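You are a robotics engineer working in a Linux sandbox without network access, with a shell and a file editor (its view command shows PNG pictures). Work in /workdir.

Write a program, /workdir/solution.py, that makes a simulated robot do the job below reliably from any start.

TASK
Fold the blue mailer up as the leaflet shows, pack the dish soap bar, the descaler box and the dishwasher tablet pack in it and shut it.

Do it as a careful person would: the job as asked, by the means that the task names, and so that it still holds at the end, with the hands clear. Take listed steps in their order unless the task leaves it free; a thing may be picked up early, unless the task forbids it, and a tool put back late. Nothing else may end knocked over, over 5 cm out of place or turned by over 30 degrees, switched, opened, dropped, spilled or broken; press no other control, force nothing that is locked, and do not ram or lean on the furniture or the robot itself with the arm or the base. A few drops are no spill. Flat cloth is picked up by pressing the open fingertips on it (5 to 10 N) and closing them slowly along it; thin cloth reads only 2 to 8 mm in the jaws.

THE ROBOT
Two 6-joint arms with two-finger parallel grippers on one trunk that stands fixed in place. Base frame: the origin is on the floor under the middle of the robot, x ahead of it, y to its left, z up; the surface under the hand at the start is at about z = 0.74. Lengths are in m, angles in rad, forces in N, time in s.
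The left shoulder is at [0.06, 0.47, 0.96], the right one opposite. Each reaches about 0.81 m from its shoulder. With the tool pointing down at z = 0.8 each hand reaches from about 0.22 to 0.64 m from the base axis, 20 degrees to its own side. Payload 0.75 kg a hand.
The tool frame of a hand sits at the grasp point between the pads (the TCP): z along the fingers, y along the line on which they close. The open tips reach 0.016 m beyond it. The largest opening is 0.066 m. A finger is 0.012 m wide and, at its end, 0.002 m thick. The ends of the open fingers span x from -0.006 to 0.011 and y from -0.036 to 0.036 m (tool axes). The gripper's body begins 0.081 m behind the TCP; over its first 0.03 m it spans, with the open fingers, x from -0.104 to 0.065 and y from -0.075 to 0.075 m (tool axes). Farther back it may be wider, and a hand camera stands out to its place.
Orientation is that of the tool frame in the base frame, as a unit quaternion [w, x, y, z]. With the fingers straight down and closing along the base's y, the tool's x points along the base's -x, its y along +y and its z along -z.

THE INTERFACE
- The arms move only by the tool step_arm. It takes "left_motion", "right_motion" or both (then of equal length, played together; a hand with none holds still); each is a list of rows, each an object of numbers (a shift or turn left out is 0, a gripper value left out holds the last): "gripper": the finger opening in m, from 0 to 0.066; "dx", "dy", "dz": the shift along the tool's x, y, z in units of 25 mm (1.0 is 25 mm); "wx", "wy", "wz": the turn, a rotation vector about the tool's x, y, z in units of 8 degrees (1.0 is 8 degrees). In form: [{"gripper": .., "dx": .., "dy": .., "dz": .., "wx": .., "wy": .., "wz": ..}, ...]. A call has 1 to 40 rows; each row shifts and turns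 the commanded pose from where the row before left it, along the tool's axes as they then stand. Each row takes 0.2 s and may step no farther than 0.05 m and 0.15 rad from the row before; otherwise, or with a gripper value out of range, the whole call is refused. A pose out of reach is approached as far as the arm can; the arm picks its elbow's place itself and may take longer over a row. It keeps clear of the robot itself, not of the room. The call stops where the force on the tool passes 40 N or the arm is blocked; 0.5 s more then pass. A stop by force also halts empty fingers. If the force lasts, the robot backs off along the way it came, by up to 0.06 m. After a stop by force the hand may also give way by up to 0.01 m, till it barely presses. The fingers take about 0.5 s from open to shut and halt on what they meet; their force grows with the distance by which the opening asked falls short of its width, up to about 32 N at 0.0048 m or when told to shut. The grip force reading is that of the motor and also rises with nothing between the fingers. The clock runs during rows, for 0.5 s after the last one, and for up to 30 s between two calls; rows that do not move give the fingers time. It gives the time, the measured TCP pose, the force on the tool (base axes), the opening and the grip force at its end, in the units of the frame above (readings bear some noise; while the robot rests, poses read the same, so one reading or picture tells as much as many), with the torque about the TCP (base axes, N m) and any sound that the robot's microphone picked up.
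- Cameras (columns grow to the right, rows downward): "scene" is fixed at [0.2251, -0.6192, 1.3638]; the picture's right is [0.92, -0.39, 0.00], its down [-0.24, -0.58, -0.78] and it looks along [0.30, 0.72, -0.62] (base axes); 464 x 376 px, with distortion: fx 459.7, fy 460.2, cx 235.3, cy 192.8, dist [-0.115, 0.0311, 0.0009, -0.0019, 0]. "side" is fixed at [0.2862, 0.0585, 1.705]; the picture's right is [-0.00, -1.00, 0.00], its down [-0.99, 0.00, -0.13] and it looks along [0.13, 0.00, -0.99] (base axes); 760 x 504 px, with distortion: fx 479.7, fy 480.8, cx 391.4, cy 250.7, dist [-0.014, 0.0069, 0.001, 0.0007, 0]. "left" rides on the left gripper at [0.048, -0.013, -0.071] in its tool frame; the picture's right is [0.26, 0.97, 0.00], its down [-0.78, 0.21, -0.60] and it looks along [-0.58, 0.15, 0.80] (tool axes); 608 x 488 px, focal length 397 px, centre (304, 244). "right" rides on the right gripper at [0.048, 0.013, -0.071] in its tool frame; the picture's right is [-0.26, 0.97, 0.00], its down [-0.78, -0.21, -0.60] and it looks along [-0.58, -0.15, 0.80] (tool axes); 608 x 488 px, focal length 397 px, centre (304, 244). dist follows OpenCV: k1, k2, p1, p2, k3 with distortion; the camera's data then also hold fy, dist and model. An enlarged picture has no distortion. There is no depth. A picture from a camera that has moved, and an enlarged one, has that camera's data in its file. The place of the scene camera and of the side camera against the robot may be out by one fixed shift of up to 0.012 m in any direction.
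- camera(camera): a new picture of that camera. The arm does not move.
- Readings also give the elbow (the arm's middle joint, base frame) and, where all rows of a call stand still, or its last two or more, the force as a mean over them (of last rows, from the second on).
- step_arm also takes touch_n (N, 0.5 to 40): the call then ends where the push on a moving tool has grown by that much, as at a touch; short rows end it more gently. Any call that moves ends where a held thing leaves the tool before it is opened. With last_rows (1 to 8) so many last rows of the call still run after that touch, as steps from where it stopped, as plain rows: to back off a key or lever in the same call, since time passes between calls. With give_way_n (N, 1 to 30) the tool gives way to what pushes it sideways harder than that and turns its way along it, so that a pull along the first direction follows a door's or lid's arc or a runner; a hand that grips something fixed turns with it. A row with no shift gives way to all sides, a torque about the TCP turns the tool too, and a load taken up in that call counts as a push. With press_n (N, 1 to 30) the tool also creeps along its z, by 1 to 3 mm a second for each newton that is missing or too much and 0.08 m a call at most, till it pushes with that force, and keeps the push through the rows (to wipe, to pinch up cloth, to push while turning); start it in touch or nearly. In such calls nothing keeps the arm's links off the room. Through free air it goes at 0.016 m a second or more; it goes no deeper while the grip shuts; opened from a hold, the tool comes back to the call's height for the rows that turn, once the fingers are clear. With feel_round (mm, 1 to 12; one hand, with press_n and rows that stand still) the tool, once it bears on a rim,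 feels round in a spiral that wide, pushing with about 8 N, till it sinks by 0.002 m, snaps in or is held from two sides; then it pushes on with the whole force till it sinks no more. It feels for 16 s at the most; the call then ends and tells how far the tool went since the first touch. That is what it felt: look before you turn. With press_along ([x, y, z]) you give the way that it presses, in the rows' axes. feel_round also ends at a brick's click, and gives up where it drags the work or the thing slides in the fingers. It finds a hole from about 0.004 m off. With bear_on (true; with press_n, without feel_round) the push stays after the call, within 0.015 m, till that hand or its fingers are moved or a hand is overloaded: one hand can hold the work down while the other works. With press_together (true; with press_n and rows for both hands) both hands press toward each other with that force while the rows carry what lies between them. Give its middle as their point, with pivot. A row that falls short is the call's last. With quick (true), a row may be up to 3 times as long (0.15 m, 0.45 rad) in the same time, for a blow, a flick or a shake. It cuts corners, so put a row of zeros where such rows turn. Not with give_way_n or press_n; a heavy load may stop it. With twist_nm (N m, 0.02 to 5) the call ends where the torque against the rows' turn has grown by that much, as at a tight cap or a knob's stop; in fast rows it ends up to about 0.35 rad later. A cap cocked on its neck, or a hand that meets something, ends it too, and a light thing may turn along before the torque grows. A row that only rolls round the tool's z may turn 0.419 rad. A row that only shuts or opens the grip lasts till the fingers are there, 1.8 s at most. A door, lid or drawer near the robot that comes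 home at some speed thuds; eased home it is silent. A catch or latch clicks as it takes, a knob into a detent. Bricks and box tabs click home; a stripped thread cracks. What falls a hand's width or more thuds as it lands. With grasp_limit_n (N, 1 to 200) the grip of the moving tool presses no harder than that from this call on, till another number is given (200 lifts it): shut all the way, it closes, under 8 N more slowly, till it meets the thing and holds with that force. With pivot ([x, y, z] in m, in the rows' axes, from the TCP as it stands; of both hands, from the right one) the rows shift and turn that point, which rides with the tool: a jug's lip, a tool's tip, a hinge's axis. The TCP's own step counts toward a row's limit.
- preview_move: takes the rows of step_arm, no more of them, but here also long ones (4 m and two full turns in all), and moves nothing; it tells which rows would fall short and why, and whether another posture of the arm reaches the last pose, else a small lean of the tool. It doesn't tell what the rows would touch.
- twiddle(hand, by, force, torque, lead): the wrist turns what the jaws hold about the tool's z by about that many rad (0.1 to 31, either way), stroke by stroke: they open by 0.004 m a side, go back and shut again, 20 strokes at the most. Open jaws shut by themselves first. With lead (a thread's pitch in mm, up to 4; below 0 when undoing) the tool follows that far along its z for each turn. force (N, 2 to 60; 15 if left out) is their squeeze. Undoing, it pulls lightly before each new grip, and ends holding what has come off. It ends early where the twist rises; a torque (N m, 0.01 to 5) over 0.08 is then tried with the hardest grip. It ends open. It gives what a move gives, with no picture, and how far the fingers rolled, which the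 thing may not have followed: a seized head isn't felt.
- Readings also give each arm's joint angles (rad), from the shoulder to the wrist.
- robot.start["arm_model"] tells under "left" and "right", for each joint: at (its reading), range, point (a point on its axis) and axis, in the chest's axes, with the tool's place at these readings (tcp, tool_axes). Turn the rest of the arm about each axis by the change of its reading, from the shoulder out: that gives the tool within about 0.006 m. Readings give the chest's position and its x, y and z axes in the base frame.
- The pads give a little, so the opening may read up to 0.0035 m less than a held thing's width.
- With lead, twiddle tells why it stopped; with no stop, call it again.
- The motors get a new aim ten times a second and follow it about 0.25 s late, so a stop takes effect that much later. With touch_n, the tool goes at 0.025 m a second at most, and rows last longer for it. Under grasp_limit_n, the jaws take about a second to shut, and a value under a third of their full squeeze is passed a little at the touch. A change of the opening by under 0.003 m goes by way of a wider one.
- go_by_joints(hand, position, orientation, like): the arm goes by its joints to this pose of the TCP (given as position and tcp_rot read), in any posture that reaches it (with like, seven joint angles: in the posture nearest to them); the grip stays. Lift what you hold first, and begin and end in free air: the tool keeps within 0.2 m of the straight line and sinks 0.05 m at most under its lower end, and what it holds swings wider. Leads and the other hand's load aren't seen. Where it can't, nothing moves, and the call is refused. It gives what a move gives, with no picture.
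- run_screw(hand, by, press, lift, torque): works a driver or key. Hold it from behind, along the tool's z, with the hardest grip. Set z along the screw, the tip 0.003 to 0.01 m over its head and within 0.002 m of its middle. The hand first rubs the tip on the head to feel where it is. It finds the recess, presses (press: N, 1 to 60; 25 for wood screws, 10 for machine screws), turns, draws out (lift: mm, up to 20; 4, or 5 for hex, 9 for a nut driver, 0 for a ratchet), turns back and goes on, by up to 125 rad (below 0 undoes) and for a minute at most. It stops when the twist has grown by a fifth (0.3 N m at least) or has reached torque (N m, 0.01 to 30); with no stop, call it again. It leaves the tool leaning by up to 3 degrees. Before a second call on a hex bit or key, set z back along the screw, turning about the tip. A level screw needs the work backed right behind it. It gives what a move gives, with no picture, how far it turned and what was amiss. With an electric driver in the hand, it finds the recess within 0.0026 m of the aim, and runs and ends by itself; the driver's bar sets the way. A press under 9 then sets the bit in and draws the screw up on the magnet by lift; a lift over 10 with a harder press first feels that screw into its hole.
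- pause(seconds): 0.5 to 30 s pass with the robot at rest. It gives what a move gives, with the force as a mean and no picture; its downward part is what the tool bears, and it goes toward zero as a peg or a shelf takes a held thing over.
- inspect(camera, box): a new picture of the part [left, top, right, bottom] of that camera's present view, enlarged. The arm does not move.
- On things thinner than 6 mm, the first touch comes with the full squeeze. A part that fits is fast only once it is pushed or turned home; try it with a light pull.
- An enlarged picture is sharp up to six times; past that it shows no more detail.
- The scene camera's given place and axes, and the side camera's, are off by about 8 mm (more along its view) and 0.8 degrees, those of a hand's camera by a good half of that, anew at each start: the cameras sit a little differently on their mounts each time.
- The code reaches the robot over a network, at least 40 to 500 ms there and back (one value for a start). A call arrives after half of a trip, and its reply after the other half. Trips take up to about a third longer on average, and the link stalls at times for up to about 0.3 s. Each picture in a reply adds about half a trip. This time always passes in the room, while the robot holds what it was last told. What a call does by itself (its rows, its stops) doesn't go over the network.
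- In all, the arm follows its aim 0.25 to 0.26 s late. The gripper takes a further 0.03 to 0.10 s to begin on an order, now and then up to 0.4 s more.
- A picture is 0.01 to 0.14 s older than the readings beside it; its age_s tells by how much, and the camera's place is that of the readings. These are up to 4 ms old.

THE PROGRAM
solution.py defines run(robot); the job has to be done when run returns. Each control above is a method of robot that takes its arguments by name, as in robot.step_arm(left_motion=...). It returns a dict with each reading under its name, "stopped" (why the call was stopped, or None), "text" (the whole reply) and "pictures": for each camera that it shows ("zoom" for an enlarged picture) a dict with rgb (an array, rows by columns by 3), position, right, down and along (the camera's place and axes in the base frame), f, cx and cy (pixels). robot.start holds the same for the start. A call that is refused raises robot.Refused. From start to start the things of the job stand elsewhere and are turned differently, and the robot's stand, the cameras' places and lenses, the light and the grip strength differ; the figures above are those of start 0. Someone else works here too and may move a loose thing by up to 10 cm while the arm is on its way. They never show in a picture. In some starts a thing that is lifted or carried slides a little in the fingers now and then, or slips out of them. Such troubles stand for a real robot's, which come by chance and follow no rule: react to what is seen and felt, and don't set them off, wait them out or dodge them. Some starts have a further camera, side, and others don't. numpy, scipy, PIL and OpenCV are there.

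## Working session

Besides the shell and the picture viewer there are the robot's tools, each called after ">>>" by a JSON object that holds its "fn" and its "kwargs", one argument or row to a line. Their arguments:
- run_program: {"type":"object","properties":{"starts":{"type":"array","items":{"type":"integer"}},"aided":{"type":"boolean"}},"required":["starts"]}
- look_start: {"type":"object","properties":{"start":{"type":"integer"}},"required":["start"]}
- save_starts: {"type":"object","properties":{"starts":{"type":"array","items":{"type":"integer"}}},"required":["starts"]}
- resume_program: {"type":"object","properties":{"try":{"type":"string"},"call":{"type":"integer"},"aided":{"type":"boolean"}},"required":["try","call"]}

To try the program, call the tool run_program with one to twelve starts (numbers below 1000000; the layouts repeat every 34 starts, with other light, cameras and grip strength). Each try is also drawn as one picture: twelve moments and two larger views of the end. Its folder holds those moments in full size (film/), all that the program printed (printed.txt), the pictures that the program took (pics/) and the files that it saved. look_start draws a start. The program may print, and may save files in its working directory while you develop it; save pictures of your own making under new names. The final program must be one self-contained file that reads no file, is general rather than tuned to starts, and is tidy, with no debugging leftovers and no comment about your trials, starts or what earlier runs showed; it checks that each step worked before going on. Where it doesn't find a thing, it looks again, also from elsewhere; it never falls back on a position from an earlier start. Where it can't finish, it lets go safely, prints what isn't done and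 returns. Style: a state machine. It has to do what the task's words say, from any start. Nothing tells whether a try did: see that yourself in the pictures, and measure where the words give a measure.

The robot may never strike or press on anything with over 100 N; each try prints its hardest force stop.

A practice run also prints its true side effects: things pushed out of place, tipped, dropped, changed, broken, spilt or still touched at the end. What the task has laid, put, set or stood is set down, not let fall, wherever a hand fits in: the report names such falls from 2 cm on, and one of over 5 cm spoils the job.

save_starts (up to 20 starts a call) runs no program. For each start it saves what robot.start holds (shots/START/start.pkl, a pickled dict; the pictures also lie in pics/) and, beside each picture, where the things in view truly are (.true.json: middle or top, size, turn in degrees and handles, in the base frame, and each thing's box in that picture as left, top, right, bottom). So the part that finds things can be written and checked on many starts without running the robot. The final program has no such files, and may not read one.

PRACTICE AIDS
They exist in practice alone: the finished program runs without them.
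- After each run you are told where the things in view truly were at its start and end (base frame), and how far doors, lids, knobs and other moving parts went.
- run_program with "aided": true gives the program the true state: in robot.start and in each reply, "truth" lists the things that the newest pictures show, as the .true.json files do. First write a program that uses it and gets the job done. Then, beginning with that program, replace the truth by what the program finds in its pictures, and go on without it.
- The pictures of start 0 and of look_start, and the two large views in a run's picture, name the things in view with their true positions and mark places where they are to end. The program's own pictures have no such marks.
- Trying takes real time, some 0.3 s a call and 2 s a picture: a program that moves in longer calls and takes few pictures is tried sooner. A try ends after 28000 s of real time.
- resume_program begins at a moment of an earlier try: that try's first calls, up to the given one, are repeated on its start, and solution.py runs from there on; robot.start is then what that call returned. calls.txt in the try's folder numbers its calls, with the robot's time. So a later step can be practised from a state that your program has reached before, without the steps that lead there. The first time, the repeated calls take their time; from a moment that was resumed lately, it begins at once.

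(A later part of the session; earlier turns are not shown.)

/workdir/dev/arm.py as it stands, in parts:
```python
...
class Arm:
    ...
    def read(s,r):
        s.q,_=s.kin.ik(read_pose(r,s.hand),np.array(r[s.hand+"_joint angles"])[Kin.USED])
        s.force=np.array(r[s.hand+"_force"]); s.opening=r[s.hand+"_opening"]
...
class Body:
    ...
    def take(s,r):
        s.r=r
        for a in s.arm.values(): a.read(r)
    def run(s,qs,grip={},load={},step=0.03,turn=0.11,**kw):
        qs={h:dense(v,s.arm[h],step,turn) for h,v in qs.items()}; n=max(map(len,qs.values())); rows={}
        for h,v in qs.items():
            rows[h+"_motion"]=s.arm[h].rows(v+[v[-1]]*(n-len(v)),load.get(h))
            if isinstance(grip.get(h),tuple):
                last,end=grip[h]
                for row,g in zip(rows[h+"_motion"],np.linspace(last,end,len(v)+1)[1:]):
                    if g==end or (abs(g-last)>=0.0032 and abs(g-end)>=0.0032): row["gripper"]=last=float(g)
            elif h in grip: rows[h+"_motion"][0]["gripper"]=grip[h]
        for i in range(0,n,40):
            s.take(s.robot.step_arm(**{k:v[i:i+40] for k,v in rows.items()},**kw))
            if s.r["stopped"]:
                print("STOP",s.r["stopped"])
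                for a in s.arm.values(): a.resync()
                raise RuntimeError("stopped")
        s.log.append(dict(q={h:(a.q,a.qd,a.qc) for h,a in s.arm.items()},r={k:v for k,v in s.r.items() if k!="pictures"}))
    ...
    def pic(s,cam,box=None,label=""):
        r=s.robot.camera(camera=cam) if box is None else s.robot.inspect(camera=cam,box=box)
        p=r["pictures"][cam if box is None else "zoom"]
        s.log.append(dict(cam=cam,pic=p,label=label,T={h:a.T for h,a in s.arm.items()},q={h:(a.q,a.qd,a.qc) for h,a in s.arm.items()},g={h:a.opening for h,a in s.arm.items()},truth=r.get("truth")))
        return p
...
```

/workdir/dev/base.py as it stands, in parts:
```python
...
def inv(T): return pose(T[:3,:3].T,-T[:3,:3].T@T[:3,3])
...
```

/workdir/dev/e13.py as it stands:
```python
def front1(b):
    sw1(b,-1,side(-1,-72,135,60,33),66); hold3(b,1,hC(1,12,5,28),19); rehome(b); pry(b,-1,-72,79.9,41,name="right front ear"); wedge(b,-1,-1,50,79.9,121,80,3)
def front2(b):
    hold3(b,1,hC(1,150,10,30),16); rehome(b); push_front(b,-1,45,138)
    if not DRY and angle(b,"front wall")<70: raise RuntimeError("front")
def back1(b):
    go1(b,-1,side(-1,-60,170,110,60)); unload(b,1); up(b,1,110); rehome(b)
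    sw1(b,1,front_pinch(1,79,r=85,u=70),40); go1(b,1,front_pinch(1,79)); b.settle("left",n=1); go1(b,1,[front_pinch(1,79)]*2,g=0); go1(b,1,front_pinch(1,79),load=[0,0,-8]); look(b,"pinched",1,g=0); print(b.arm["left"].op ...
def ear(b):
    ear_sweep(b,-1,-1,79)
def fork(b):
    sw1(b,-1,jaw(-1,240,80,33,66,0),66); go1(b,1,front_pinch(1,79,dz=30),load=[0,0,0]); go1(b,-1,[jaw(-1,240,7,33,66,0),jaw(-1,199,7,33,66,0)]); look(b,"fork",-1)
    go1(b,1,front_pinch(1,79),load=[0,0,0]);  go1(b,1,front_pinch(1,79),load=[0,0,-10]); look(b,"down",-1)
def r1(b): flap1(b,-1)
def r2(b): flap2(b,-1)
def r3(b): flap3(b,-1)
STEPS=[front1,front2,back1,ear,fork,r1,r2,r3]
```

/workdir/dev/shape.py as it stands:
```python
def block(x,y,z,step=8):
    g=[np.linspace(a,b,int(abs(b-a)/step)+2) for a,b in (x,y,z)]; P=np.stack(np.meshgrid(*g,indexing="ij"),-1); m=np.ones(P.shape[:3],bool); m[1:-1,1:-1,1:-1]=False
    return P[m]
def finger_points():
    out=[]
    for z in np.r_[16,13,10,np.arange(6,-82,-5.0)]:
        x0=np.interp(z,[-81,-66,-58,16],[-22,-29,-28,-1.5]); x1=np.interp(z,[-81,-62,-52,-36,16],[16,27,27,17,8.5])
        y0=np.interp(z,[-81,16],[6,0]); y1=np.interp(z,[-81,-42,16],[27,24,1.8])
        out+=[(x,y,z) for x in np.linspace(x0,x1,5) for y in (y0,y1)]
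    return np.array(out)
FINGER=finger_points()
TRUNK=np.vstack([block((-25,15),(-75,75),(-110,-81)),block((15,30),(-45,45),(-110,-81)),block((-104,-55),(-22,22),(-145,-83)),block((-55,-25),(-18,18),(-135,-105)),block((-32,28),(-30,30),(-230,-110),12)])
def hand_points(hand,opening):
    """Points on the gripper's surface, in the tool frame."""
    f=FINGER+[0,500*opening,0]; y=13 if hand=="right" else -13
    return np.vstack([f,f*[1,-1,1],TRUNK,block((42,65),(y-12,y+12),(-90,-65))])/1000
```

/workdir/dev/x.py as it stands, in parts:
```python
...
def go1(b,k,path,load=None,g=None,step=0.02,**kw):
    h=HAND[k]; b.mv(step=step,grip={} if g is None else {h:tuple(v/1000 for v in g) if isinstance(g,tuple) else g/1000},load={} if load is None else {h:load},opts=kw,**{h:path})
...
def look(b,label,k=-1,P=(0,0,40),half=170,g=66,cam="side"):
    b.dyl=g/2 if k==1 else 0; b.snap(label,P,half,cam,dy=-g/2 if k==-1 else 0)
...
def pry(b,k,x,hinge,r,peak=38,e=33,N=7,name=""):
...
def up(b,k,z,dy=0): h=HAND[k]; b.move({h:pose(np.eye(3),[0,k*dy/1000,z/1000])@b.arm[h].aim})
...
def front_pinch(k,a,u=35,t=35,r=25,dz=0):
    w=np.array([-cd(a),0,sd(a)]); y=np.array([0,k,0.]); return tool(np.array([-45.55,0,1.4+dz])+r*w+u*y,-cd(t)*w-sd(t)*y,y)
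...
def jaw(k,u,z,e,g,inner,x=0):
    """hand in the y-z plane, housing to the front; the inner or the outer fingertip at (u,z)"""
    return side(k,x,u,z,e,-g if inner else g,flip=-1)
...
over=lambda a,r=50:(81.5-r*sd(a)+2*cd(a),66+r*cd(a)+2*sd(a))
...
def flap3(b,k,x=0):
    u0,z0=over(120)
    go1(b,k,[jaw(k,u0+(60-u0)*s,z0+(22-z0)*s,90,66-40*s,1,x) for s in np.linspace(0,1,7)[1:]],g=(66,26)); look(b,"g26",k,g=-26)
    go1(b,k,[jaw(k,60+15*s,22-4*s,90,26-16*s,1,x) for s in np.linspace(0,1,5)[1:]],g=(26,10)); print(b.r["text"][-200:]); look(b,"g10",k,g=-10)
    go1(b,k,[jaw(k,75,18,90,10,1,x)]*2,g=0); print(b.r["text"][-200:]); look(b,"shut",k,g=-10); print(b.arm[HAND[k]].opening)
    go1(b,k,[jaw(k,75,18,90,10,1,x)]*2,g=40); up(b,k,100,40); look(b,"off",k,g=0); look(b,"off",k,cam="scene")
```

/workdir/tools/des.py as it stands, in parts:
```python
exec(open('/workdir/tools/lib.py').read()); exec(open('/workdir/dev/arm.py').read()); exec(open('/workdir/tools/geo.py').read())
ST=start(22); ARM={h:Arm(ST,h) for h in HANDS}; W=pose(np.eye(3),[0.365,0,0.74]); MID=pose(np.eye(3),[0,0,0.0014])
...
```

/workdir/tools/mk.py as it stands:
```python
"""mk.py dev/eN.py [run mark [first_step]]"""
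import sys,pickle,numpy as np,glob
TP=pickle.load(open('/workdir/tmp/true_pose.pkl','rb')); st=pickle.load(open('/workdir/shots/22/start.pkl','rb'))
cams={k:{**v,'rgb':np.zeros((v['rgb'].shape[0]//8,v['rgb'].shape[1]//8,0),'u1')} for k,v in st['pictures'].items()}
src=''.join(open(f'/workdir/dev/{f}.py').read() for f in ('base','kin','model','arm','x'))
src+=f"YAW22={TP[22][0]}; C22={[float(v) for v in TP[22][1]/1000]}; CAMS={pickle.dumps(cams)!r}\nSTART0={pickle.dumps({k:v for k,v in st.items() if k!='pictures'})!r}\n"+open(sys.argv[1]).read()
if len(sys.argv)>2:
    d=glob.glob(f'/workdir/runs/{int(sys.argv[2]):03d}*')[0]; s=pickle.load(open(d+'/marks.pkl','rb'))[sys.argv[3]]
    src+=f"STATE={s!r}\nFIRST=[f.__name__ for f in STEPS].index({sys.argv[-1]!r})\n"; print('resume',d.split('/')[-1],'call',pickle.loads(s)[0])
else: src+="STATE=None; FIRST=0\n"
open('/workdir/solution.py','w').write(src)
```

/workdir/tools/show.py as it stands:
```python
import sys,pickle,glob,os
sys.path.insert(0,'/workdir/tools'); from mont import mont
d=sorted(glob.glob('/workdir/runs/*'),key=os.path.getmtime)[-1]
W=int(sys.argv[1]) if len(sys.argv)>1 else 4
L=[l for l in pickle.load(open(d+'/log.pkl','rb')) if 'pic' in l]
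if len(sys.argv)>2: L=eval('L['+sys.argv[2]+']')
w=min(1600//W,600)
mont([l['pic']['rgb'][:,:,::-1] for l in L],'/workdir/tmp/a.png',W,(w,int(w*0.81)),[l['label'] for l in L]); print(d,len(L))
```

>>> {"fn": "resume_program", "kwargs": {
  "try": "021_start22",
  "call": 19,
  "aided": true
}}

```text
start 22: the program ran to its end; ended at 158 s after 95 calls; force stops 0; side effects: parcel front is still touched; parcel right side is still touched; parcel right inner is still touched; picture: runs/032_start22/film.png
truly, at the start (base frame, m): blue mailer middle [0.305, 0.025, 0.741], turned -91.0 degrees; dish soap bar middle [0.287, 0.337, 0.749], turned -31.0 degrees; blue mailer inside top [0.309, 0.025, 0.743], turned -91.0 degrees; descaler box middle [0.521, 0.192, 0.748], turned -110.0 degrees; dishwasher tablet pack middle [0.476, -0.189, 0.748], turned -54.0 degrees; vent tube middle [0.442, 0.425, 0.8], turned -90.0 degrees; vent tube middle [0.372, 0.425, 0.8], turned -90.0 degrees; vent tube middle [0.512, 0.425, 0.8], turned -90.0 degrees; blue mailer right wall top middle [0.303, -0.125, 0.741], turned to -0.0 degrees (shut 90.0, open 0.0); blue mailer right outer wall middle [0.304, -0.09, 0.741], turned to -0.0 degrees (shut 90.0, open 0.0); blue mailer right back ear middle [0.379, -0.075, 0.741], turned to 0.0 degrees (shut 90.0, open 0.0); blue mailer right inner wall middle [0.303, -0.159, 0.741], turned to -0.0 degrees (shut 90.0, open 0.0); blue mailer right front ear middle [0.229, -0.074, 0.741], turned to -0.0 degrees (shut 90.0, open 0.0); blue mailer right lid wing middle [0.456, -0.071, 0.741], turned to 0.0 degrees (shut 90.0, open 0.0); blue mailer back wall middle [0.382, 0.024, 0.741], turned to -0.0 degrees (shut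 90.0, open 0.0); blue mailer front wall middle [0.228, 0.026, 0.741], turned to 0.0 degrees (shut 90.0, open 0.0)
truly, at the end (base frame, m): blue mailer middle [0.363, 0.024, 0.742], turned -91.0 degrees; dish soap bar middle [0.287, 0.337, 0.749], turned -31.0 degrees; blue mailer inside top [0.367, 0.024, 0.743], turned -91.0 degrees; descaler box middle [0.521, 0.192, 0.748], turned -110.0 degrees; dishwasher tablet pack middle [0.258, -0.302, 0.748], turned 0.0 degrees; blue mailer right inner wall middle [0.362, -0.052, 0.776], turned to 106.8 degrees (shut 90.0, open 0.0); blue mailer right outer wall middle [0.361, -0.06, 0.773], turned to 89.6 degrees (shut 90.0, open 0.0); blue mailer right wall top middle [0.361, -0.057, 0.806], turned to 69.6 degrees (shut 90.0, open 0.0); blue mailer right front ear middle [0.329, -0.056, 0.775], turned to 89.3 degrees (shut 90.0, open 0.0); blue mailer front wall middle [0.311, 0.025, 0.772], turned to 78.4 degrees (shut 90.0, open 0.0); blue mailer left front ear middle [0.313, 0.124, 0.771], turned to -1.0 degrees (shut 90.0, open 0.0); blue mailer right back ear middle [0.437, -0.077, 0.742], turned to 0.2 degrees (shut 90.0, open 0.0); blue mailer left outer wall middle [0.365, 0.139, 0.742], turned to 0.4 degrees (shut 90.0, open 0.0); blue mailer back wall middle [0.44, 0.022, 0.742], turned to 0.0 degrees (shut 90.0, open 0.0); blue mailer left wall top middle [0.365, 0.173, 0.742], turned to 0.6 degrees (shut 90.0, open 0.0); blue mailer left back ear middle [0.44, 0.122, 0.742], turned to 0.3 degrees (shut 90.0, open 0.0)
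truly, parts that move: blue mailer right wall top turns from 90 (shut) to 0 (open) degrees: -0 at the start, -0 to 83.8 on the way, 69.6 at the end; blue mailer right outer wall turns from 90 (shut) to 0 (open) degrees: -0 at the start, -0.4 to 92.8 on the way, 89.6 at the end; blue mailer right back ear turns from 90 (shut) to 0 (open) degrees: 0 at the start, 0 to 0.2 on the way, 0.2 at the end; blue mailer right inner wall turns from 90 (shut) to 0 (open) degrees: -0 at the start, -0 to 107 on the way, 106.8 at the end; blue mailer right front ear turns from 90 (shut) to 0 (open) degrees: -0 at the start, -4.2 to 144.4 on the way, 89.3 at the end; blue mailer right lid wing turns from 90 (shut) to 0 (open) degrees: 0 at the start, 0 to 0.2 on the way, 0.2 at the end; blue mailer back wall turns from 90 (shut) to 0 (open) degrees: -0 at the start, -0.2 to 3 on the way, 0 at the end; blue mailer front wall turns from 90 (shut) to 0 (open) degrees: 0 at the start, 0 to 138.3 on the way, 78.4 at the end
 25 / 0 -3 -2 | M[0 1 1] y-1 t0 Rfront ear=36
  down [-70.9 124.7   0.5] push [-72.3 119.3   0.4] [ -1.7 -12.2   8.8] top [-73.1 110.7  25.2] [ 0.4 -3.2 -2.4] probe [-71.7 110.2   4. ] [-2.  -2.4  1.9]
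wedged L 14 6 6 / -1 -3 22 R -99 -74 1 / -1 -6 0 | M[0 1 1] y-1 t0 Rfront ear=28 front=6
heaved L 14 7 6 / 1 -2 20 R -54 -77 45 / -5 -2 -3 | M[0 1 1] y-1 t0 Rfront ear=24 front=88
off L 15 7 6 / -0 -2 21 R -91 -144 23 / 1 2 -4 | M[0 1 1] y-1 t0 Rfront ear=15 front=48
home [0.361, 0.026, 0.742] -91.0
mid L 147 6 6 / 2 -4 20 R -39 -3 56 / -6 -5 3 | M[0 0 5] y-1 t3 Rfront ear=15 back=3 front=102
peak L 147 6 6 / 1 -3 20 R -11 -2 38 / -8 -6 3 | Lfront ear=-5 M[0 0 3] y-1 t2 Rfront ear=-4 back=2 front=138
off L 147 6 6 / 1 -3 21 R -77 -0 114 / 0 -1 -2 | M[0 0 2] y-1 t0 Rfront ear=4 front=71
home [0.361, 0.025, 0.742] -91.0
pinched L -50 32 26 / -2 1 8 R -60 -141 127 / 2 2 -2 | M[ 0 -1  1] y-2 t0 Rfront ear=4 front=78
0.0018
ear peak L -50 32 26 / -3 1 9 R -26 -57 26 / -0 -2 2 | M[ 0 -2  2] y-2 t0 Rfront ear=144 front=78
ear off L -50 32 26 / -2 2 9 R -24 -158 58 / 1 1 -2 | M[ 0 -2  2] y-2 t0 Rfront ear=82 front=78
fork L -50 33 56 / 0 -2 -3 R -1 -165 61 / -2 -2 2 | M[-1 -1 27] y-1 t6 Rfront ear=82 front=73
down L -49 33 26 / -4 5 15 R 0 -165 61 / -2 -2 1 | M[1 0 2] y-1 t0 Rfront ear=82 Rinner=2 Router=4 Rtop=2 front=78
45 L -49 33 26 / -3 2 14 R 0 -132 135 / -2 -2 -2 | M[ 1 -1  2] y-1 t0 Rfront ear=82 Rinner=7 Router=37 Rtop=8 front=78
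88 L -49 33 26 / -2 3 13 R 2 -56 171 / -4 -3 1 | M[ 1 -1  2] y-1 t0 Rfront ear=87 Rinner=6 Router=80 Rtop=8 front=78
o70 L -49 33 26 / -2 3 13 R 3 0 142 / -2 -3 3 | M[ 1 -1  1] y-1 t0 Rfront ear=103 Rinner=14 Router=93 Rtop=51 front=78
off L -49 33 26 / -2 3 14 R 1 -153 164 / 3 2 -2 | M[ 1 -1  2] y-1 t0 Rfront ear=82 Router=46 Rtop=23 front=78
88 L -49 32 26 / -2 1 12 R -1 -152 87 / -2 -2 1 | M[ 1 -1  2] y-1 t0 Rfront ear=85 Rinner=2 Router=76 Rtop=26 front=78
o75 L -49 32 26 / -2 2 11 R 1 -100 69 / -1 -4 2 | M[ 2 -1  2] y-1 t0 Rfront ear=90 Rinner=12 Router=90 Rtop=62 front=78
o120 L -49 32 26 / -1 2 13 R 1 -103 43 / -3 -4 3 | M[ 2 -1  1] y-1 t0 Rfront ear=90 Rinner=35 Router=90 Rtop=84 front=78
g26 L -49 32 26 / -0 2 13 R 0 -86 24 / 0 1 4 | M[ 2 -1  1] y-1 t0 Rfront ear=90 Rinner=77 Router=90 Rtop=83 front=78
STOP stopped in row 4 (right hand): the held thing left the tool; the commanded pose is now the measured one
ERR stopped
marks {'front1': 19, 'front2': 49, 'back1': 70, 'ear': 80, 'fork': 88, 'r1': 95, 'r2': 103, 'r3': 111}
```

```bash
cd /workdir; python3 tools/show.py 5
```

```text
/workdir/runs/032_start22 22
```

View /workdir/tmp/a.png

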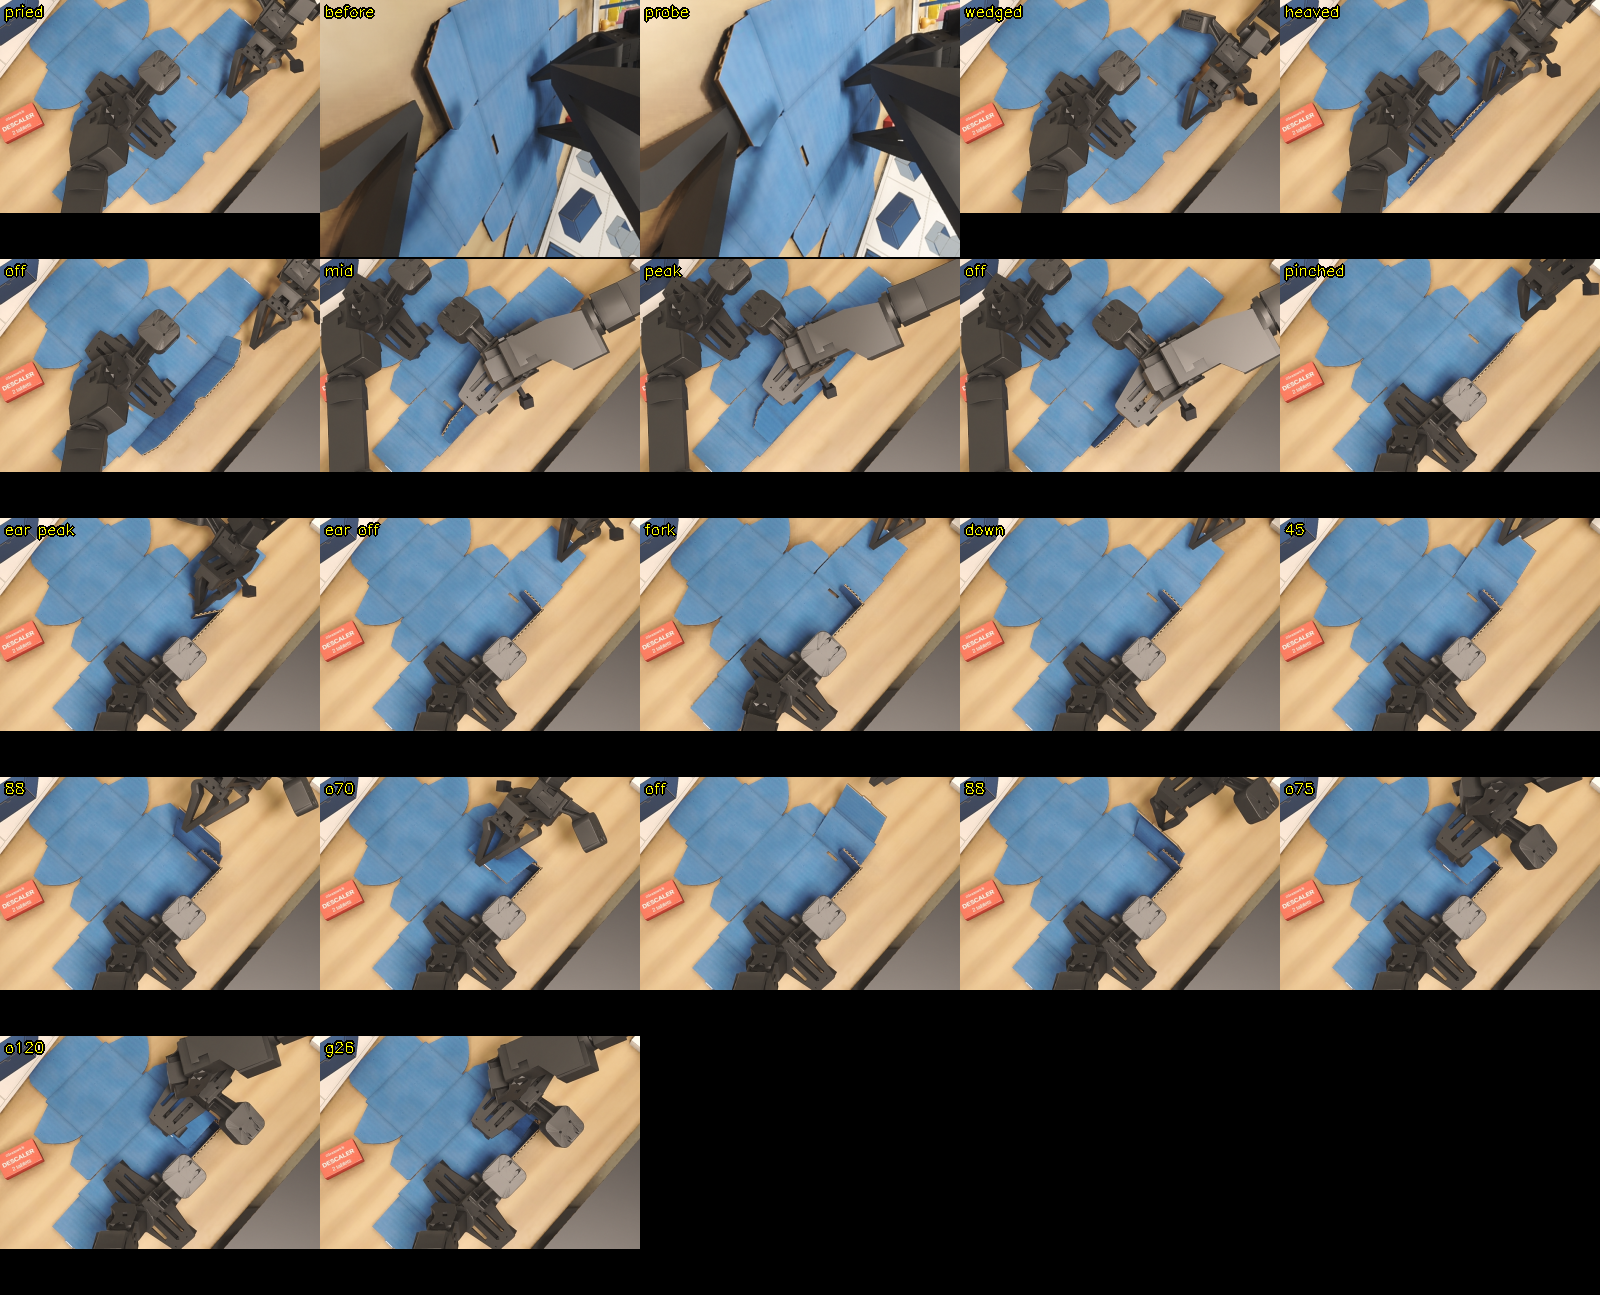

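```bash
cd /workdir
cat >> dev/e13.py <<'E'
def r3(b):
    k=-1; look(b,"start",k)
    try: flap3(b,k)
    except RuntimeError:
        print([l for l in b.r["text"].split("\n") if "sound" in l or "click" in l], b.r.keys())
        look(b,"stop",k); go1(b,k,[inv(b.W)@b.arm["right"].aim]*2,g=0); print(b.arm["right"].opening); look(b,"shut",k); go1(b,k,[inv(b.W)@b.arm["right"].aim]*2,g=45); look(b,"open",k); up(b,k,90)
def r4(b):
    look(b,"free",cam="scene")
    go1(b,-1,jaw(-1,115,110,90,10,1),g=30); go1(b,-1,jaw(-1,75,110,90,10,1)); go1(b,-1,jaw(-1,75,25,90,10,1)); go1(b,-1,[jaw(-1,75,25,90,10,1)]*2,g=0,load=[0,0,-8]); look(b,"R holds")
    for a in (90,100,60):
        go1(b,1,front_pinch(1,a),load=[0,0,0],g=0); look(b,"to %d"%a); go1(b,1,[front_pinch(1,a)]*2,g=45); look(b,"let go"); go1(b,1,front_pinch(1,78))
    up(b,1,100); go1(b,-1,[jaw(-1,75,25,90,10,1)]*2,g=30,load=[0,0,0]); up(b,-1,100); look(b,"end",cam="scene",half=110); look(b,"end",half=110)
STEPS[-1]=r3; STEPS.append(r4)
E
python3 tools/mk.py dev/e13.py 32 r3 && python3 tools/dry.py
```

```text
resume 032_start22 call 111
ERR left out of reach [0.3 0.1 0.8] [  58.   29.  122.  156.   11. -195.]
dry ok 15 calls 19 s  call 13 ['r4:490', 'go1:344'] gap 15 plate 45 low 23
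  call 14 ['r4:490', 'go1:344'] gap 15 plate 77 low 19
```

>>> {"fn": "resume_program", "kwargs": {
  "try": "032_start22",
  "call": 111,
  "aided": true
}}

```text
start 22: the program ran to its end; ended at 177 s after 26 calls; force stops 0; side effects: parcel right inner is still touched; parcel right front ear is still touched; picture: runs/033_start22/film.png
truly, at the start (base frame, m): blue mailer middle [0.305, 0.025, 0.741], turned -91.0 degrees; dish soap bar middle [0.287, 0.337, 0.749], turned -31.0 degrees; blue mailer inside top [0.309, 0.025, 0.743], turned -91.0 degrees; descaler box middle [0.521, 0.192, 0.748], turned -110.0 degrees; dishwasher tablet pack middle [0.476, -0.189, 0.748], turned -54.0 degrees; vent tube middle [0.442, 0.425, 0.8], turned -90.0 degrees; vent tube middle [0.372, 0.425, 0.8], turned -90.0 degrees; vent tube middle [0.512, 0.425, 0.8], turned -90.0 degrees; blue mailer right wall top middle [0.303, -0.125, 0.741], turned to -0.0 degrees (shut 90.0, open 0.0); blue mailer right outer wall middle [0.304, -0.09, 0.741], turned to -0.0 degrees (shut 90.0, open 0.0); blue mailer right back ear middle [0.379, -0.075, 0.741], turned to 0.0 degrees (shut 90.0, open 0.0); blue mailer right inner wall middle [0.303, -0.159, 0.741], turned to -0.0 degrees (shut 90.0, open 0.0); blue mailer right front ear middle [0.229, -0.074, 0.741], turned to -0.0 degrees (shut 90.0, open 0.0); blue mailer right lid wing middle [0.456, -0.071, 0.741], turned to 0.0 degrees (shut 90.0, open 0.0); blue mailer back wall middle [0.382, 0.024, 0.741], turned to -0.0 degrees (shut 90.0, open 0.0); blue mailer front wall middle [0.228, 0.026, 0.741], turned to 0.0 degrees (shut 90.0, open 0.0)
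truly, at the end (base frame, m): blue mailer middle [0.362, 0.017, 0.741], turned -91.0 degrees; dish soap bar middle [0.287, 0.337, 0.749], turned -31.0 degrees; blue mailer inside top [0.366, 0.017, 0.743], turned -91.0 degrees; descaler box middle [0.521, 0.192, 0.748], turned -110.0 degrees; dishwasher tablet pack middle [0.258, -0.302, 0.748], turned 0.0 degrees; blue mailer right front ear middle [0.328, -0.052, 0.773], turned to 121.8 degrees (shut 90.0, open 0.0); blue mailer right inner wall middle [0.36, -0.089, 0.773], turned to 97.0 degrees (shut 90.0, open 0.0); blue mailer right outer wall middle [0.36, -0.093, 0.758], turned to 31.7 degrees (shut 90.0, open 0.0); blue mailer front wall middle [0.313, 0.018, 0.772], turned to 83.5 degrees (shut 90.0, open 0.0); blue mailer left front ear middle [0.315, 0.118, 0.771], turned to -1.1 degrees (shut 90.0, open 0.0); blue mailer right wall top middle [0.359, -0.119, 0.778], turned to 68.0 degrees (shut 90.0, open 0.0); blue mailer right back ear middle [0.435, -0.084, 0.742], turned to 0.3 degrees (shut 90.0, open 0.0); blue mailer left outer wall middle [0.364, 0.132, 0.742], turned to 0.5 degrees (shut 90.0, open 0.0); blue mailer back wall middle [0.439, 0.016, 0.741], turned to -0.0 degrees (shut 90.0, open 0.0); blue mailer left wall top middle [0.365, 0.167, 0.742], turned to 0.5 degrees (shut 90.0, open 0.0); blue mailer left back ear middle [0.439, 0.115, 0.742], turned to 0.6 degrees (shut 90.0, open 0.0)
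truly, parts that move: blue mailer right wall top turns from 90 (shut) to 0 (open) degrees: -0 at the start, -0 to 83.5 on the way, 68 at the end; blue mailer right outer wall turns from 90 (shut) to 0 (open) degrees: -0 at the start, -0 to 93.4 on the way, 31.7 at the end; blue mailer right back ear turns from 90 (shut) to 0 (open) degrees: 0 at the start, 0 to 0.3 on the way, 0.3 at the end; blue mailer right inner wall turns from 90 (shut) to 0 (open) degrees: -0 at the start, -0 to 109.9 on the way, 97 at the end; blue mailer right front ear turns from 90 (shut) to 0 (open) degrees: -0 at the start, -3.3 to 149.7 on the way, 121.8 at the end; blue mailer right lid wing turns from 90 (shut) to 0 (open) degrees: 0 at the start, 0 to 0.2 on the way, 0.2 at the end; blue mailer back wall turns from 90 (shut) to 0 (open) degrees: -0 at the start, -0.2 to 6.8 on the way, -0 at the end; blue mailer front wall turns from 90 (shut) to 0 (open) degrees: 0 at the start, 0 to 137.7 on the way, 83.5 at the end
start L -49 32 26 / -1 2 13 R 1 -37 44 / -3 -4 3 | M[ 1 -2  1] y-1 t0 Rfront ear=90 Rinner=35 Router=90 Rtop=84 front=78
g26 L -49 33 26 / -1 1 12 R 1 -87 22 / 0 0 2 | M[ 1 -2  1] y-1 t0 Rfront ear=89 Rinner=79 Router=90 Rtop=82 front=78
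STOP stopped in row 4 (right hand): the held thing left the tool; the commanded pose is now the measured one
[] dict_keys(['stopped', 'text', 'time', 'left_position', 'left_tcp_rot', 'left_force', 'left_moment', 'left_opening', 'left_gripper_force', 'left_joint angles', 'left_elbow', 'right_position', 'right_tcp_rot', 'right_force', 'right_moment', 'right_opening', 'right_gripper_force', 'right_joint angles', 'right_elbow', "right joints allow a turn about the tool's z of", 'chest position', 'chest axes', 'stopped in row 4 (right hand)', 'truth', 'pictures'])
stop L -48 32 26 / -1 2 0 R 1 -48 20 / 0 -1 2 | M[ 2 -2  1] y-1 t0 Rfront ear=89 Rinner=108 Router=90 Rtop=70 front=78
0.008
shut L -48 32 26 / -0 1 2 R 1 -48 21 / 1 -0 -4 | M[ 2 -2  2] y-1 t0 Rfront ear=89 Rinner=110 Router=90 Rtop=70 front=78
open L -48 32 26 / 0 -1 1 R 1 -47 24 / -0 0 -2 | M[ 2 -2  2] y-1 t0 Rfront ear=89 Rinner=88 Router=88 Rtop=66 front=78
free L -48 32 26 / -0 -0 0 R 2 -45 122 / -0 0 -2 | M[ 2 -3  2] y-1 t0 Rfront ear=86 Rinner=60 Router=50 Rtop=46 front=78
R holds L -48 32 26 / 0 1 -1 R -3 -46 25 / -1 -2 2 | M[ 1 -3  2] y-1 t0 Rfront ear=133 Rinner=95 Router=42 Rtop=71 front=78
to 90 L -45 31 34 / -2 2 1 R -3 -46 25 / -1 -0 1 | M[ 0 -5  6] y-2 t4 Rfront ear=130 Rinner=99 Router=39 Rtop=71 back=2 front=86
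let go L -43 31 34 / -2 2 1 R -3 -47 24 / -1 0 2 | M[ 0 -5  1] y-2 t0 Rfront ear=117 Rinner=97 Router=34 Rtop=68 front=77
to 100 L -41 30 36 / -4 4 3 R -2 -48 24 / 1 -1 2 | M[ 1 -7  3] y-1 t2 Rfront ear=134 Rinner=98 Router=30 Rtop=68 back=2 front=94
let go L -40 30 36 / -0 0 -0 R -2 -48 24 / -0 -0 2 | M[ 1 -8  2] y-1 t0 Rfront ear=122 Rinner=97 Router=32 Rtop=68 front=84
ERR left out of reach [0.3 0.1 0.8] [  58.   29.  122.  156.   11. -195.]
marks {'r3': 111, 'r4': 121}
```

```bash
cd /workdir; python3 - <<'E'
s=open('dev/arm.py').read()
s=s.replace('''                raise RuntimeError("stopped")''','''                if "held thing" in s.r["stopped"]: break
                raise RuntimeError("stopped")''')
s=s.replace('''        s.r=r
        for a in s.arm.values(): a.read(r)''','''        s.r=r
        for a in s.arm.values(): a.read(r)
        for k in r:
            if "sound" in k or "hear" in k: print("SOUND",k,r[k])''')
open('dev/arm.py','w').write(s)
E
cat >> dev/e13.py <<'E'
def r3(b):
    k=-1; x=0; u0,z0=over(120)
    go1(b,k,[jaw(k,u0+(60-u0)*s,z0+(28-z0)*s,90,66-40*s,1,x) for s in np.linspace(0,1,7)[1:]],g=(66,26)); look(b,"g26",k,g=-26)
    go1(b,k,[jaw(k,60+13*s,28-8*s,90,26-13*s,1,x) for s in np.linspace(0,1,5)[1:]],g=(26,13)); look(b,"g13",k,g=-13); b.pic("right")
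    go1(b,k,[jaw(k,75,19,90,10,1,x)]*2,g=0,grasp_limit_n=10); look(b,"shut",k,g=-10); print(b.arm["right"].opening,b.r["right_gripper_force"])
    for z,f in ((15,8),(11,16),(8,22)):
        go1(b,k,[jaw(k,75,z,90,10,1,x)]*2,load=[0,0,-f]); print(b.arm["right"].opening,b.r["text"][:60],b.r["text"][-120:]); look(b,"push",k,g=-10)
    go1(b,k,[jaw(k,75,12,90,10,1,x)]*2,load=[0,0,0],g=20); look(b,"open",k); go1(b,k,[jaw(k,75,12,90,10,1,x)]*2,g=45,grasp_limit_n=200); look(b,"open",k); up(b,k,90)
def r4(b):
    look(b,"free",cam="scene",half=110); look(b,"free",half=110); b.pic("right")
STEPS[-2:]=[r3,r4]
E
python3 tools/mk.py dev/e13.py 32 r3 && python3 tools/dry.py
```

```text
resume 032_start22 call 111

dry ok 9 calls 11 s
```

>>> {"fn": "resume_program", "kwargs": {
  "try": "032_start22",
  "call": 111,
  "aided": true
}}

```text
start 22: the program ran to its end; ended at 168 s after 21 calls; force stops 0; side effects: parcel front is still touched; picture: runs/034_start22/film.png
truly, at the start (base frame, m): blue mailer middle [0.305, 0.025, 0.741], turned -91.0 degrees; dish soap bar middle [0.287, 0.337, 0.749], turned -31.0 degrees; blue mailer inside top [0.309, 0.025, 0.743], turned -91.0 degrees; descaler box middle [0.521, 0.192, 0.748], turned -110.0 degrees; dishwasher tablet pack middle [0.476, -0.189, 0.748], turned -54.0 degrees; vent tube middle [0.442, 0.425, 0.8], turned -90.0 degrees; vent tube middle [0.372, 0.425, 0.8], turned -90.0 degrees; vent tube middle [0.512, 0.425, 0.8], turned -90.0 degrees; blue mailer right wall top middle [0.303, -0.125, 0.741], turned to -0.0 degrees (shut 90.0, open 0.0); blue mailer right outer wall middle [0.304, -0.09, 0.741], turned to -0.0 degrees (shut 90.0, open 0.0); blue mailer right back ear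 middle [0.379, -0.075, 0.741], turned to 0.0 degrees (shut 90.0, open 0.0); blue mailer right inner wall middle [0.303, -0.159, 0.741], turned to -0.0 degrees (shut 90.0, open 0.0); blue mailer right front ear middle [0.229, -0.074, 0.741], turned to -0.0 degrees (shut 90.0, open 0.0); blue mailer right lid wing middle [0.456, -0.071, 0.741], turned to 0.0 degrees (shut 90.0, open 0.0); blue mailer back wall middle [0.382, 0.024, 0.741], turned to -0.0 degrees (shut 90.0, open 0.0); blue mailer front wall middle [0.228, 0.026, 0.741], turned to 0.0 degrees (shut 90.0, open 0.0)
truly, at the end (base frame, m): blue mailer middle [0.362, 0.022, 0.742], turned -92.0 degrees; dish soap bar middle [0.287, 0.337, 0.749], turned -31.0 degrees; blue mailer inside top [0.366, 0.022, 0.743], turned -92.0 degrees; descaler box middle [0.521, 0.192, 0.748], turned -110.0 degrees; dishwasher tablet pack middle [0.258, -0.302, 0.748], turned 0.0 degrees; blue mailer front wall middle [0.31, 0.024, 0.772], turned to 78.1 degrees (shut 90.0, open 0.0); blue mailer right wall top middle [0.36, -0.058, 0.805], turned to 79.5 degrees (shut 90.0, open 0.0); blue mailer left front ear middle [0.313, 0.123, 0.771], turned to -1.1 degrees (shut 90.0, open 0.0); blue mailer right inner wall middle [0.36, -0.054, 0.775], turned to 99.7 degrees (shut 90.0, open 0.0); blue mailer right outer wall middle [0.36, -0.061, 0.773], turned to 89.5 degrees (shut 90.0, open 0.0); blue mailer right front ear middle [0.327, -0.057, 0.775], turned to 89.2 degrees (shut 90.0, open 0.0); blue mailer left outer wall middle [0.366, 0.137, 0.742], turned to 0.5 degrees (shut 90.0, open 0.0); blue mailer left wall top middle [0.367, 0.172, 0.742], turned to 0.5 degrees (shut 90.0, open 0.0); blue mailer right back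 ear middle [0.434, -0.08, 0.742], turned to 0.3 degrees (shut 90.0, open 0.0); blue mailer back wall middle [0.439, 0.02, 0.742], turned to 0.0 degrees (shut 90.0, open 0.0); blue mailer left back ear middle [0.44, 0.12, 0.742], turned to 0.3 degrees (shut 90.0, open 0.0)
truly, parts that move: blue mailer right wall top turns from 90 (shut) to 0 (open) degrees: -0 at the start, -0 to 83.5 on the way, 79.5 at the end; blue mailer right outer wall turns from 90 (shut) to 0 (open) degrees: -0 at the start, -0 to 91 on the way, 89.5 at the end; blue mailer right back ear turns from 90 (shut) to 0 (open) degrees: 0 at the start, 0 to 0.3 on the way, 0.3 at the end; blue mailer right inner wall turns from 90 (shut) to 0 (open) degrees: -0 at the start, -0 to 111.4 on the way, 99.7 at the end; blue mailer right front ear turns from 90 (shut) to 0 (open) degrees: -0 at the start, -0 to 92 on the way, 89.2 at the end; blue mailer right lid wing turns from 90 (shut) to 0 (open) degrees: 0 at the start, 0 to 0 on the way, 0 at the end; blue mailer back wall turns from 90 (shut) to 0 (open) degrees: -0 at the start, -0 to -0 on the way, 0 at the end; blue mailer front wall turns from 90 (shut) to 0 (open) degrees: 0 at the start, 0 to 78.2 on the way, 78.1 at the end
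g26 L -49 33 26 / -1 2 12 R 1 -86 28 / 1 2 3 | M[ 1 -2  1] y-1 t0 Rfront ear=89 Rinner=74 Router=90 Rtop=82 front=78
g13 L -49 33 26 / -1 1 10 R 2 -86 26 / -2 -1 4 | M[ 2 -2  1] y-1 t0 Rfront ear=92 Rinner=111 Router=91 Rtop=68 front=78
shut L -48 33 26 / -1 2 11 R 3 -86 25 / -1 -1 7 | M[ 2 -2  1] y-1 t0 Rfront ear=89 Rinner=110 Router=90 Rtop=70 front=78
0.009 8.5
SOUND heard click
0.0093 time: 161.8
left_position: [0.3039, 0.0621, 0.7789]
left_tcp  position: [-0.0003, 0.0002, 0.9601]
chest axes: [[1.0, 0.0, 0.0003], [0.0, 1.0, 0.0], [-0.0003, 0.0, 1.0]]
heard: click
push L -48 33 26 / -0 1 11 R 3 -86 17 / 0 -0 13 | M[ 2 -2  1] y-1 t0 Rfront ear=89 Rinner=100 Router=90 Rtop=80 front=78
0.0092 time: 162.9
left_position: [0.3038, 0.062, 0.7789]
left_tcp_ 
chest position: [-0.0002, 0.0003, 0.9601]
chest axes: [[1.0, 0.0, 0.0001], [0.0, 1.0, -0.0001], [-0.0001, 0.0001, 1.0]]
push L -48 33 26 / -1 -1 9 R 2 -86 7 / 4 6 12 | M[ 2 -2  1] y-1 t0 Rfront ear=89 Rinner=100 Router=90 Rtop=81 front=78
0.0089 time: 163.9
left_position: [0.3038, 0.0618, 0.7789]
left_tcp 
chest position: [-0.0003, 0.0002, 0.9601]
chest axes: [[1.0, 0.0, 0.0002], [0.0, 1.0, -0.0001], [-0.0002, 0.0001, 1.0]]
push L -48 32 26 / 1 -1 8 R 0 -86 1 / 4 7 18 | M[ 2 -2  1] y-1 t0 Rfront ear=89 Rinner=99 Router=90 Rtop=81 front=78
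open L -49 33 26 / -1 1 11 R -1 -55 2 / 3 4 -8 | M[ 1 -3  2] y-2 t0 Rfront ear=89 Rinner=100 Router=90 Rtop=81 front=78
open L -49 33 26 / -0 -0 10 R -0 -53 10 / 1 -0 -1 | M[ 1 -3  2] y-2 t0 Rfront ear=89 Rinner=100 Router=90 Rtop=80 front=78
free L -49 33 26 / -0 0 10 R 1 -49 100 / -1 1 -2 | M[ 1 -3  2] y-2 t0 Rfront ear=89 Rinner=100 Router=90 Rtop=80 front=78
free L -49 33 26 / -0 0 10 R 1 -49 100 / -1 1 -2 | M[ 1 -3  2] y-2 t0 Rfront ear=89 Rinner=100 Router=90 Rtop=80 front=78
marks {'r3': 111, 'r4': 129, 'end': 132}
```

```bash
cd /workdir
cat >> dev/e13.py <<'E'
def r3(b):
    k=-1; x=0; u0,z0=over(120)
    go1(b,k,[jaw(k,u0+(60-u0)*s,z0+(28-z0)*s,90,66-40*s,1,x) for s in np.linspace(0,1,7)[1:]],g=(66,26))
    go1(b,k,[jaw(k,60+13*s,28-8*s,90,26-13*s,1,x) for s in np.linspace(0,1,5)[1:]],g=(26,13))
    go1(b,k,[jaw(k,75,19,90,10,1,x)]*2,g=0,grasp_limit_n=10)
    go1(b,k,[jaw(k,75,15,90,10,1,x)]*2,load=[0,0,-8]); look(b,"push",k,g=-10)
    go1(b,k,[jaw(k,75,16,90,10,1,x)]*2,g=0,load=[0,0,-15],grasp_limit_n=200)
def r4(b):
    for a in (90,100,65):
        go1(b,1,[front_pinch(1,a)]*2,load=[3 if a>80 else -3,0,-3],g=0); look(b,"to %d"%a); go1(b,1,[front_pinch(1,78)]*2,g=45,load=[0,0,0]); look(b,"let go")
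    up(b,1,100); go1(b,-1,[jaw(-1,75,25,90,10,1)]*2,g=30,load=[0,0,0]); up(b,-1,100); look(b,"end",cam="scene",half=110); look(b,"end",half=110); b.pic("right"); b.pic("left")
STEPS[-2:]=[r3,r4]
E
sed -i 's/for a in (90,100,65):/for a in (90,100,70):/' dev/e13.py
python3 tools/mk.py dev/e13.py 32 r3 && python3 tools/dry.py
```

```text
resume 032_start22 call 111
ERR left out of reach [0.3 0.1 0.8] [  58.   29.  122.  150.   11. -189.]
dry ok 9 calls 13 s
```

```bash
cd /workdir; sed -i 's/for a in (90,100,70):/for a in (90,100):/' dev/e13.py; python3 tools/mk.py dev/e13.py 32 r3 && python3 tools/dry.py
```

```text
resume 032_start22 call 111

dry ok 12 calls 18 s
```

>>> {"fn": "resume_program", "kwargs": {
  "try": "032_start22",
  "call": 111,
  "aided": true
}}

```text
start 22: the program ran to its end; ended at 174 s after 21 calls; force stops 0; side effects: none; picture: runs/035_start22/film.png
truly, at the start (base frame, m): blue mailer middle [0.305, 0.025, 0.741], turned -91.0 degrees; dish soap bar middle [0.287, 0.337, 0.749], turned -31.0 degrees; blue mailer inside top [0.309, 0.025, 0.743], turned -91.0 degrees; descaler box middle [0.521, 0.192, 0.748], turned -110.0 degrees; dishwasher tablet pack middle [0.476, -0.189, 0.748], turned -54.0 degrees; vent tube middle [0.442, 0.425, 0.8], turned -90.0 degrees; vent tube middle [0.372, 0.425, 0.8], turned -90.0 degrees; vent tube middle [0.512, 0.425, 0.8], turned -90.0 degrees; blue mailer right wall top middle [0.303, -0.125, 0.741], turned to -0.0 degrees (shut 90.0, open 0.0); blue mailer right outer wall middle [0.304, -0.09, 0.741], turned to -0.0 degrees (shut 90.0, open 0.0); blue mailer right back ear middle [0.379, -0.075, 0.741], turned to 0.0 degrees (shut 90.0, open 0.0); blue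 mailer right inner wall middle [0.303, -0.159, 0.741], turned to -0.0 degrees (shut 90.0, open 0.0); blue mailer right front ear middle [0.229, -0.074, 0.741], turned to -0.0 degrees (shut 90.0, open 0.0); blue mailer right lid wing middle [0.456, -0.071, 0.741], turned to 0.0 degrees (shut 90.0, open 0.0); blue mailer back wall middle [0.382, 0.024, 0.741], turned to -0.0 degrees (shut 90.0, open 0.0); blue mailer front wall middle [0.228, 0.026, 0.741], turned to 0.0 degrees (shut 90.0, open 0.0)
truly, at the end (base frame, m): blue mailer middle [0.365, 0.023, 0.742], turned -92.0 degrees; dish soap bar middle [0.287, 0.337, 0.749], turned -31.0 degrees; blue mailer inside top [0.369, 0.023, 0.743], turned -92.0 degrees; descaler box middle [0.521, 0.192, 0.748], turned -110.0 degrees; dishwasher tablet pack middle [0.258, -0.302, 0.748], turned 0.0 degrees; blue mailer right wall top middle [0.362, -0.057, 0.805], turned to 79.5 degrees (shut 90.0, open 0.0); blue mailer right inner wall middle [0.362, -0.054, 0.775], turned to 99.7 degrees (shut 90.0, open 0.0); blue mailer right outer wall middle [0.362, -0.061, 0.773], turned to 89.6 degrees (shut 90.0, open 0.0); blue mailer right front ear middle [0.337, -0.056, 0.771], turned to 89.4 degrees (shut 90.0, open 0.0); blue mailer front wall middle [0.32, 0.025, 0.773], turned to 91.2 degrees (shut 90.0, open 0.0); blue mailer left front ear middle [0.324, 0.124, 0.772], turned to -1.1 degrees (shut 90.0, open 0.0); blue mailer right back ear middle [0.436, -0.08, 0.742], turned to 1.0 degrees (shut 90.0, open 0.0); blue mailer left outer wall middle [0.37, 0.138, 0.742], turned to 0.3 degrees (shut 90.0, open 0.0); blue mailer back wall middle [0.442, 0.02, 0.742], turned to 0.2 degrees (shut 90.0, open 0.0); blue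 mailer left wall top middle [0.371, 0.172, 0.742], turned to 0.5 degrees (shut 90.0, open 0.0); blue mailer left back ear middle [0.444, 0.119, 0.742], turned to 0.3 degrees (shut 90.0, open 0.0)
truly, parts that move: blue mailer right wall top turns from 90 (shut) to 0 (open) degrees: -0 at the start, -0 to 83.5 on the way, 79.5 at the end; blue mailer right outer wall turns from 90 (shut) to 0 (open) degrees: -0 at the start, -0 to 90.3 on the way, 89.6 at the end; blue mailer right back ear turns from 90 (shut) to 0 (open) degrees: 0 at the start, 0 to 1 on the way, 1 at the end; blue mailer right inner wall turns from 90 (shut) to 0 (open) degrees: -0 at the start, -0 to 111.2 on the way, 99.7 at the end; blue mailer right front ear turns from 90 (shut) to 0 (open) degrees: -0 at the start, -0 to 89.9 on the way, 89.4 at the end; blue mailer right lid wing turns from 90 (shut) to 0 (open) degrees: 0 at the start, 0 to 0.9 on the way, 0.9 at the end; blue mailer back wall turns from 90 (shut) to 0 (open) degrees: -0 at the start, -0 to 0.6 on the way, 0.2 at the end; blue mailer front wall turns from 90 (shut) to 0 (open) degrees: 0 at the start, 0 to 91.2 on the way, 91.2 at the end
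STOP stopped in row 4 (right hand): the held thing left the tool; the commanded pose is now the measured one
push L -47 33 26 / 1 0 -1 R 3 -85 21 / -0 -2 12 | M[ 3 -2  1] y-1 t0 Rfront ear=90 Rinner=107 Router=90 Rtop=74 front=78
to 90 L -42 35 29 / -5 0 -1 R 3 -47 21 / 2 2 7 | M[3 0 3] y-2 t1 Rfront ear=89 Rinner=101 Router=90 Rtop=80 front=89
let go L -47 32 34 / 2 -2 -3 R 3 -47 20 / 2 2 8 | M[ 2 -1  2] y-1 t0 Rfront ear=89 Rinner=101 Router=90 Rtop=80 front=89
SOUND heard click
to 100 L -40 32 33 / -9 6 7 R 3 -48 20 / 2 1 8 | M[ 4 -2  2] y-2 t0 Rfront ear=89 Rinner=100 Router=90 Rtop=80 front=91
let go L -48 31 34 / 2 -2 -1 R 3 -48 20 / 3 1 7 | M[ 4 -2  1] y-2 t0 Rfront ear=89 Rinner=100 Router=90 Rtop=80 front=91
end L -51 33 136 / -0 -0 -2 R 3 -43 138 / 0 -1 -1 | M[ 4 -2  2] y-2 t0 Rfront ear=89 Rinner=100 Router=90 Rtop=80 front=91
end L -51 33 136 / -0 -0 -2 R 3 -43 138 / 0 -1 -1 | M[ 4 -2  2] y-2 t0 Rfront ear=89 Rinner=100 Router=90 Rtop=80 front=91
marks {'r3': 111, 'r4': 117, 'end': 132}
```

```bash
cd /workdir; python3 tools/show.py 3 -4:
```

```text
/workdir/runs/035_start22 4
```

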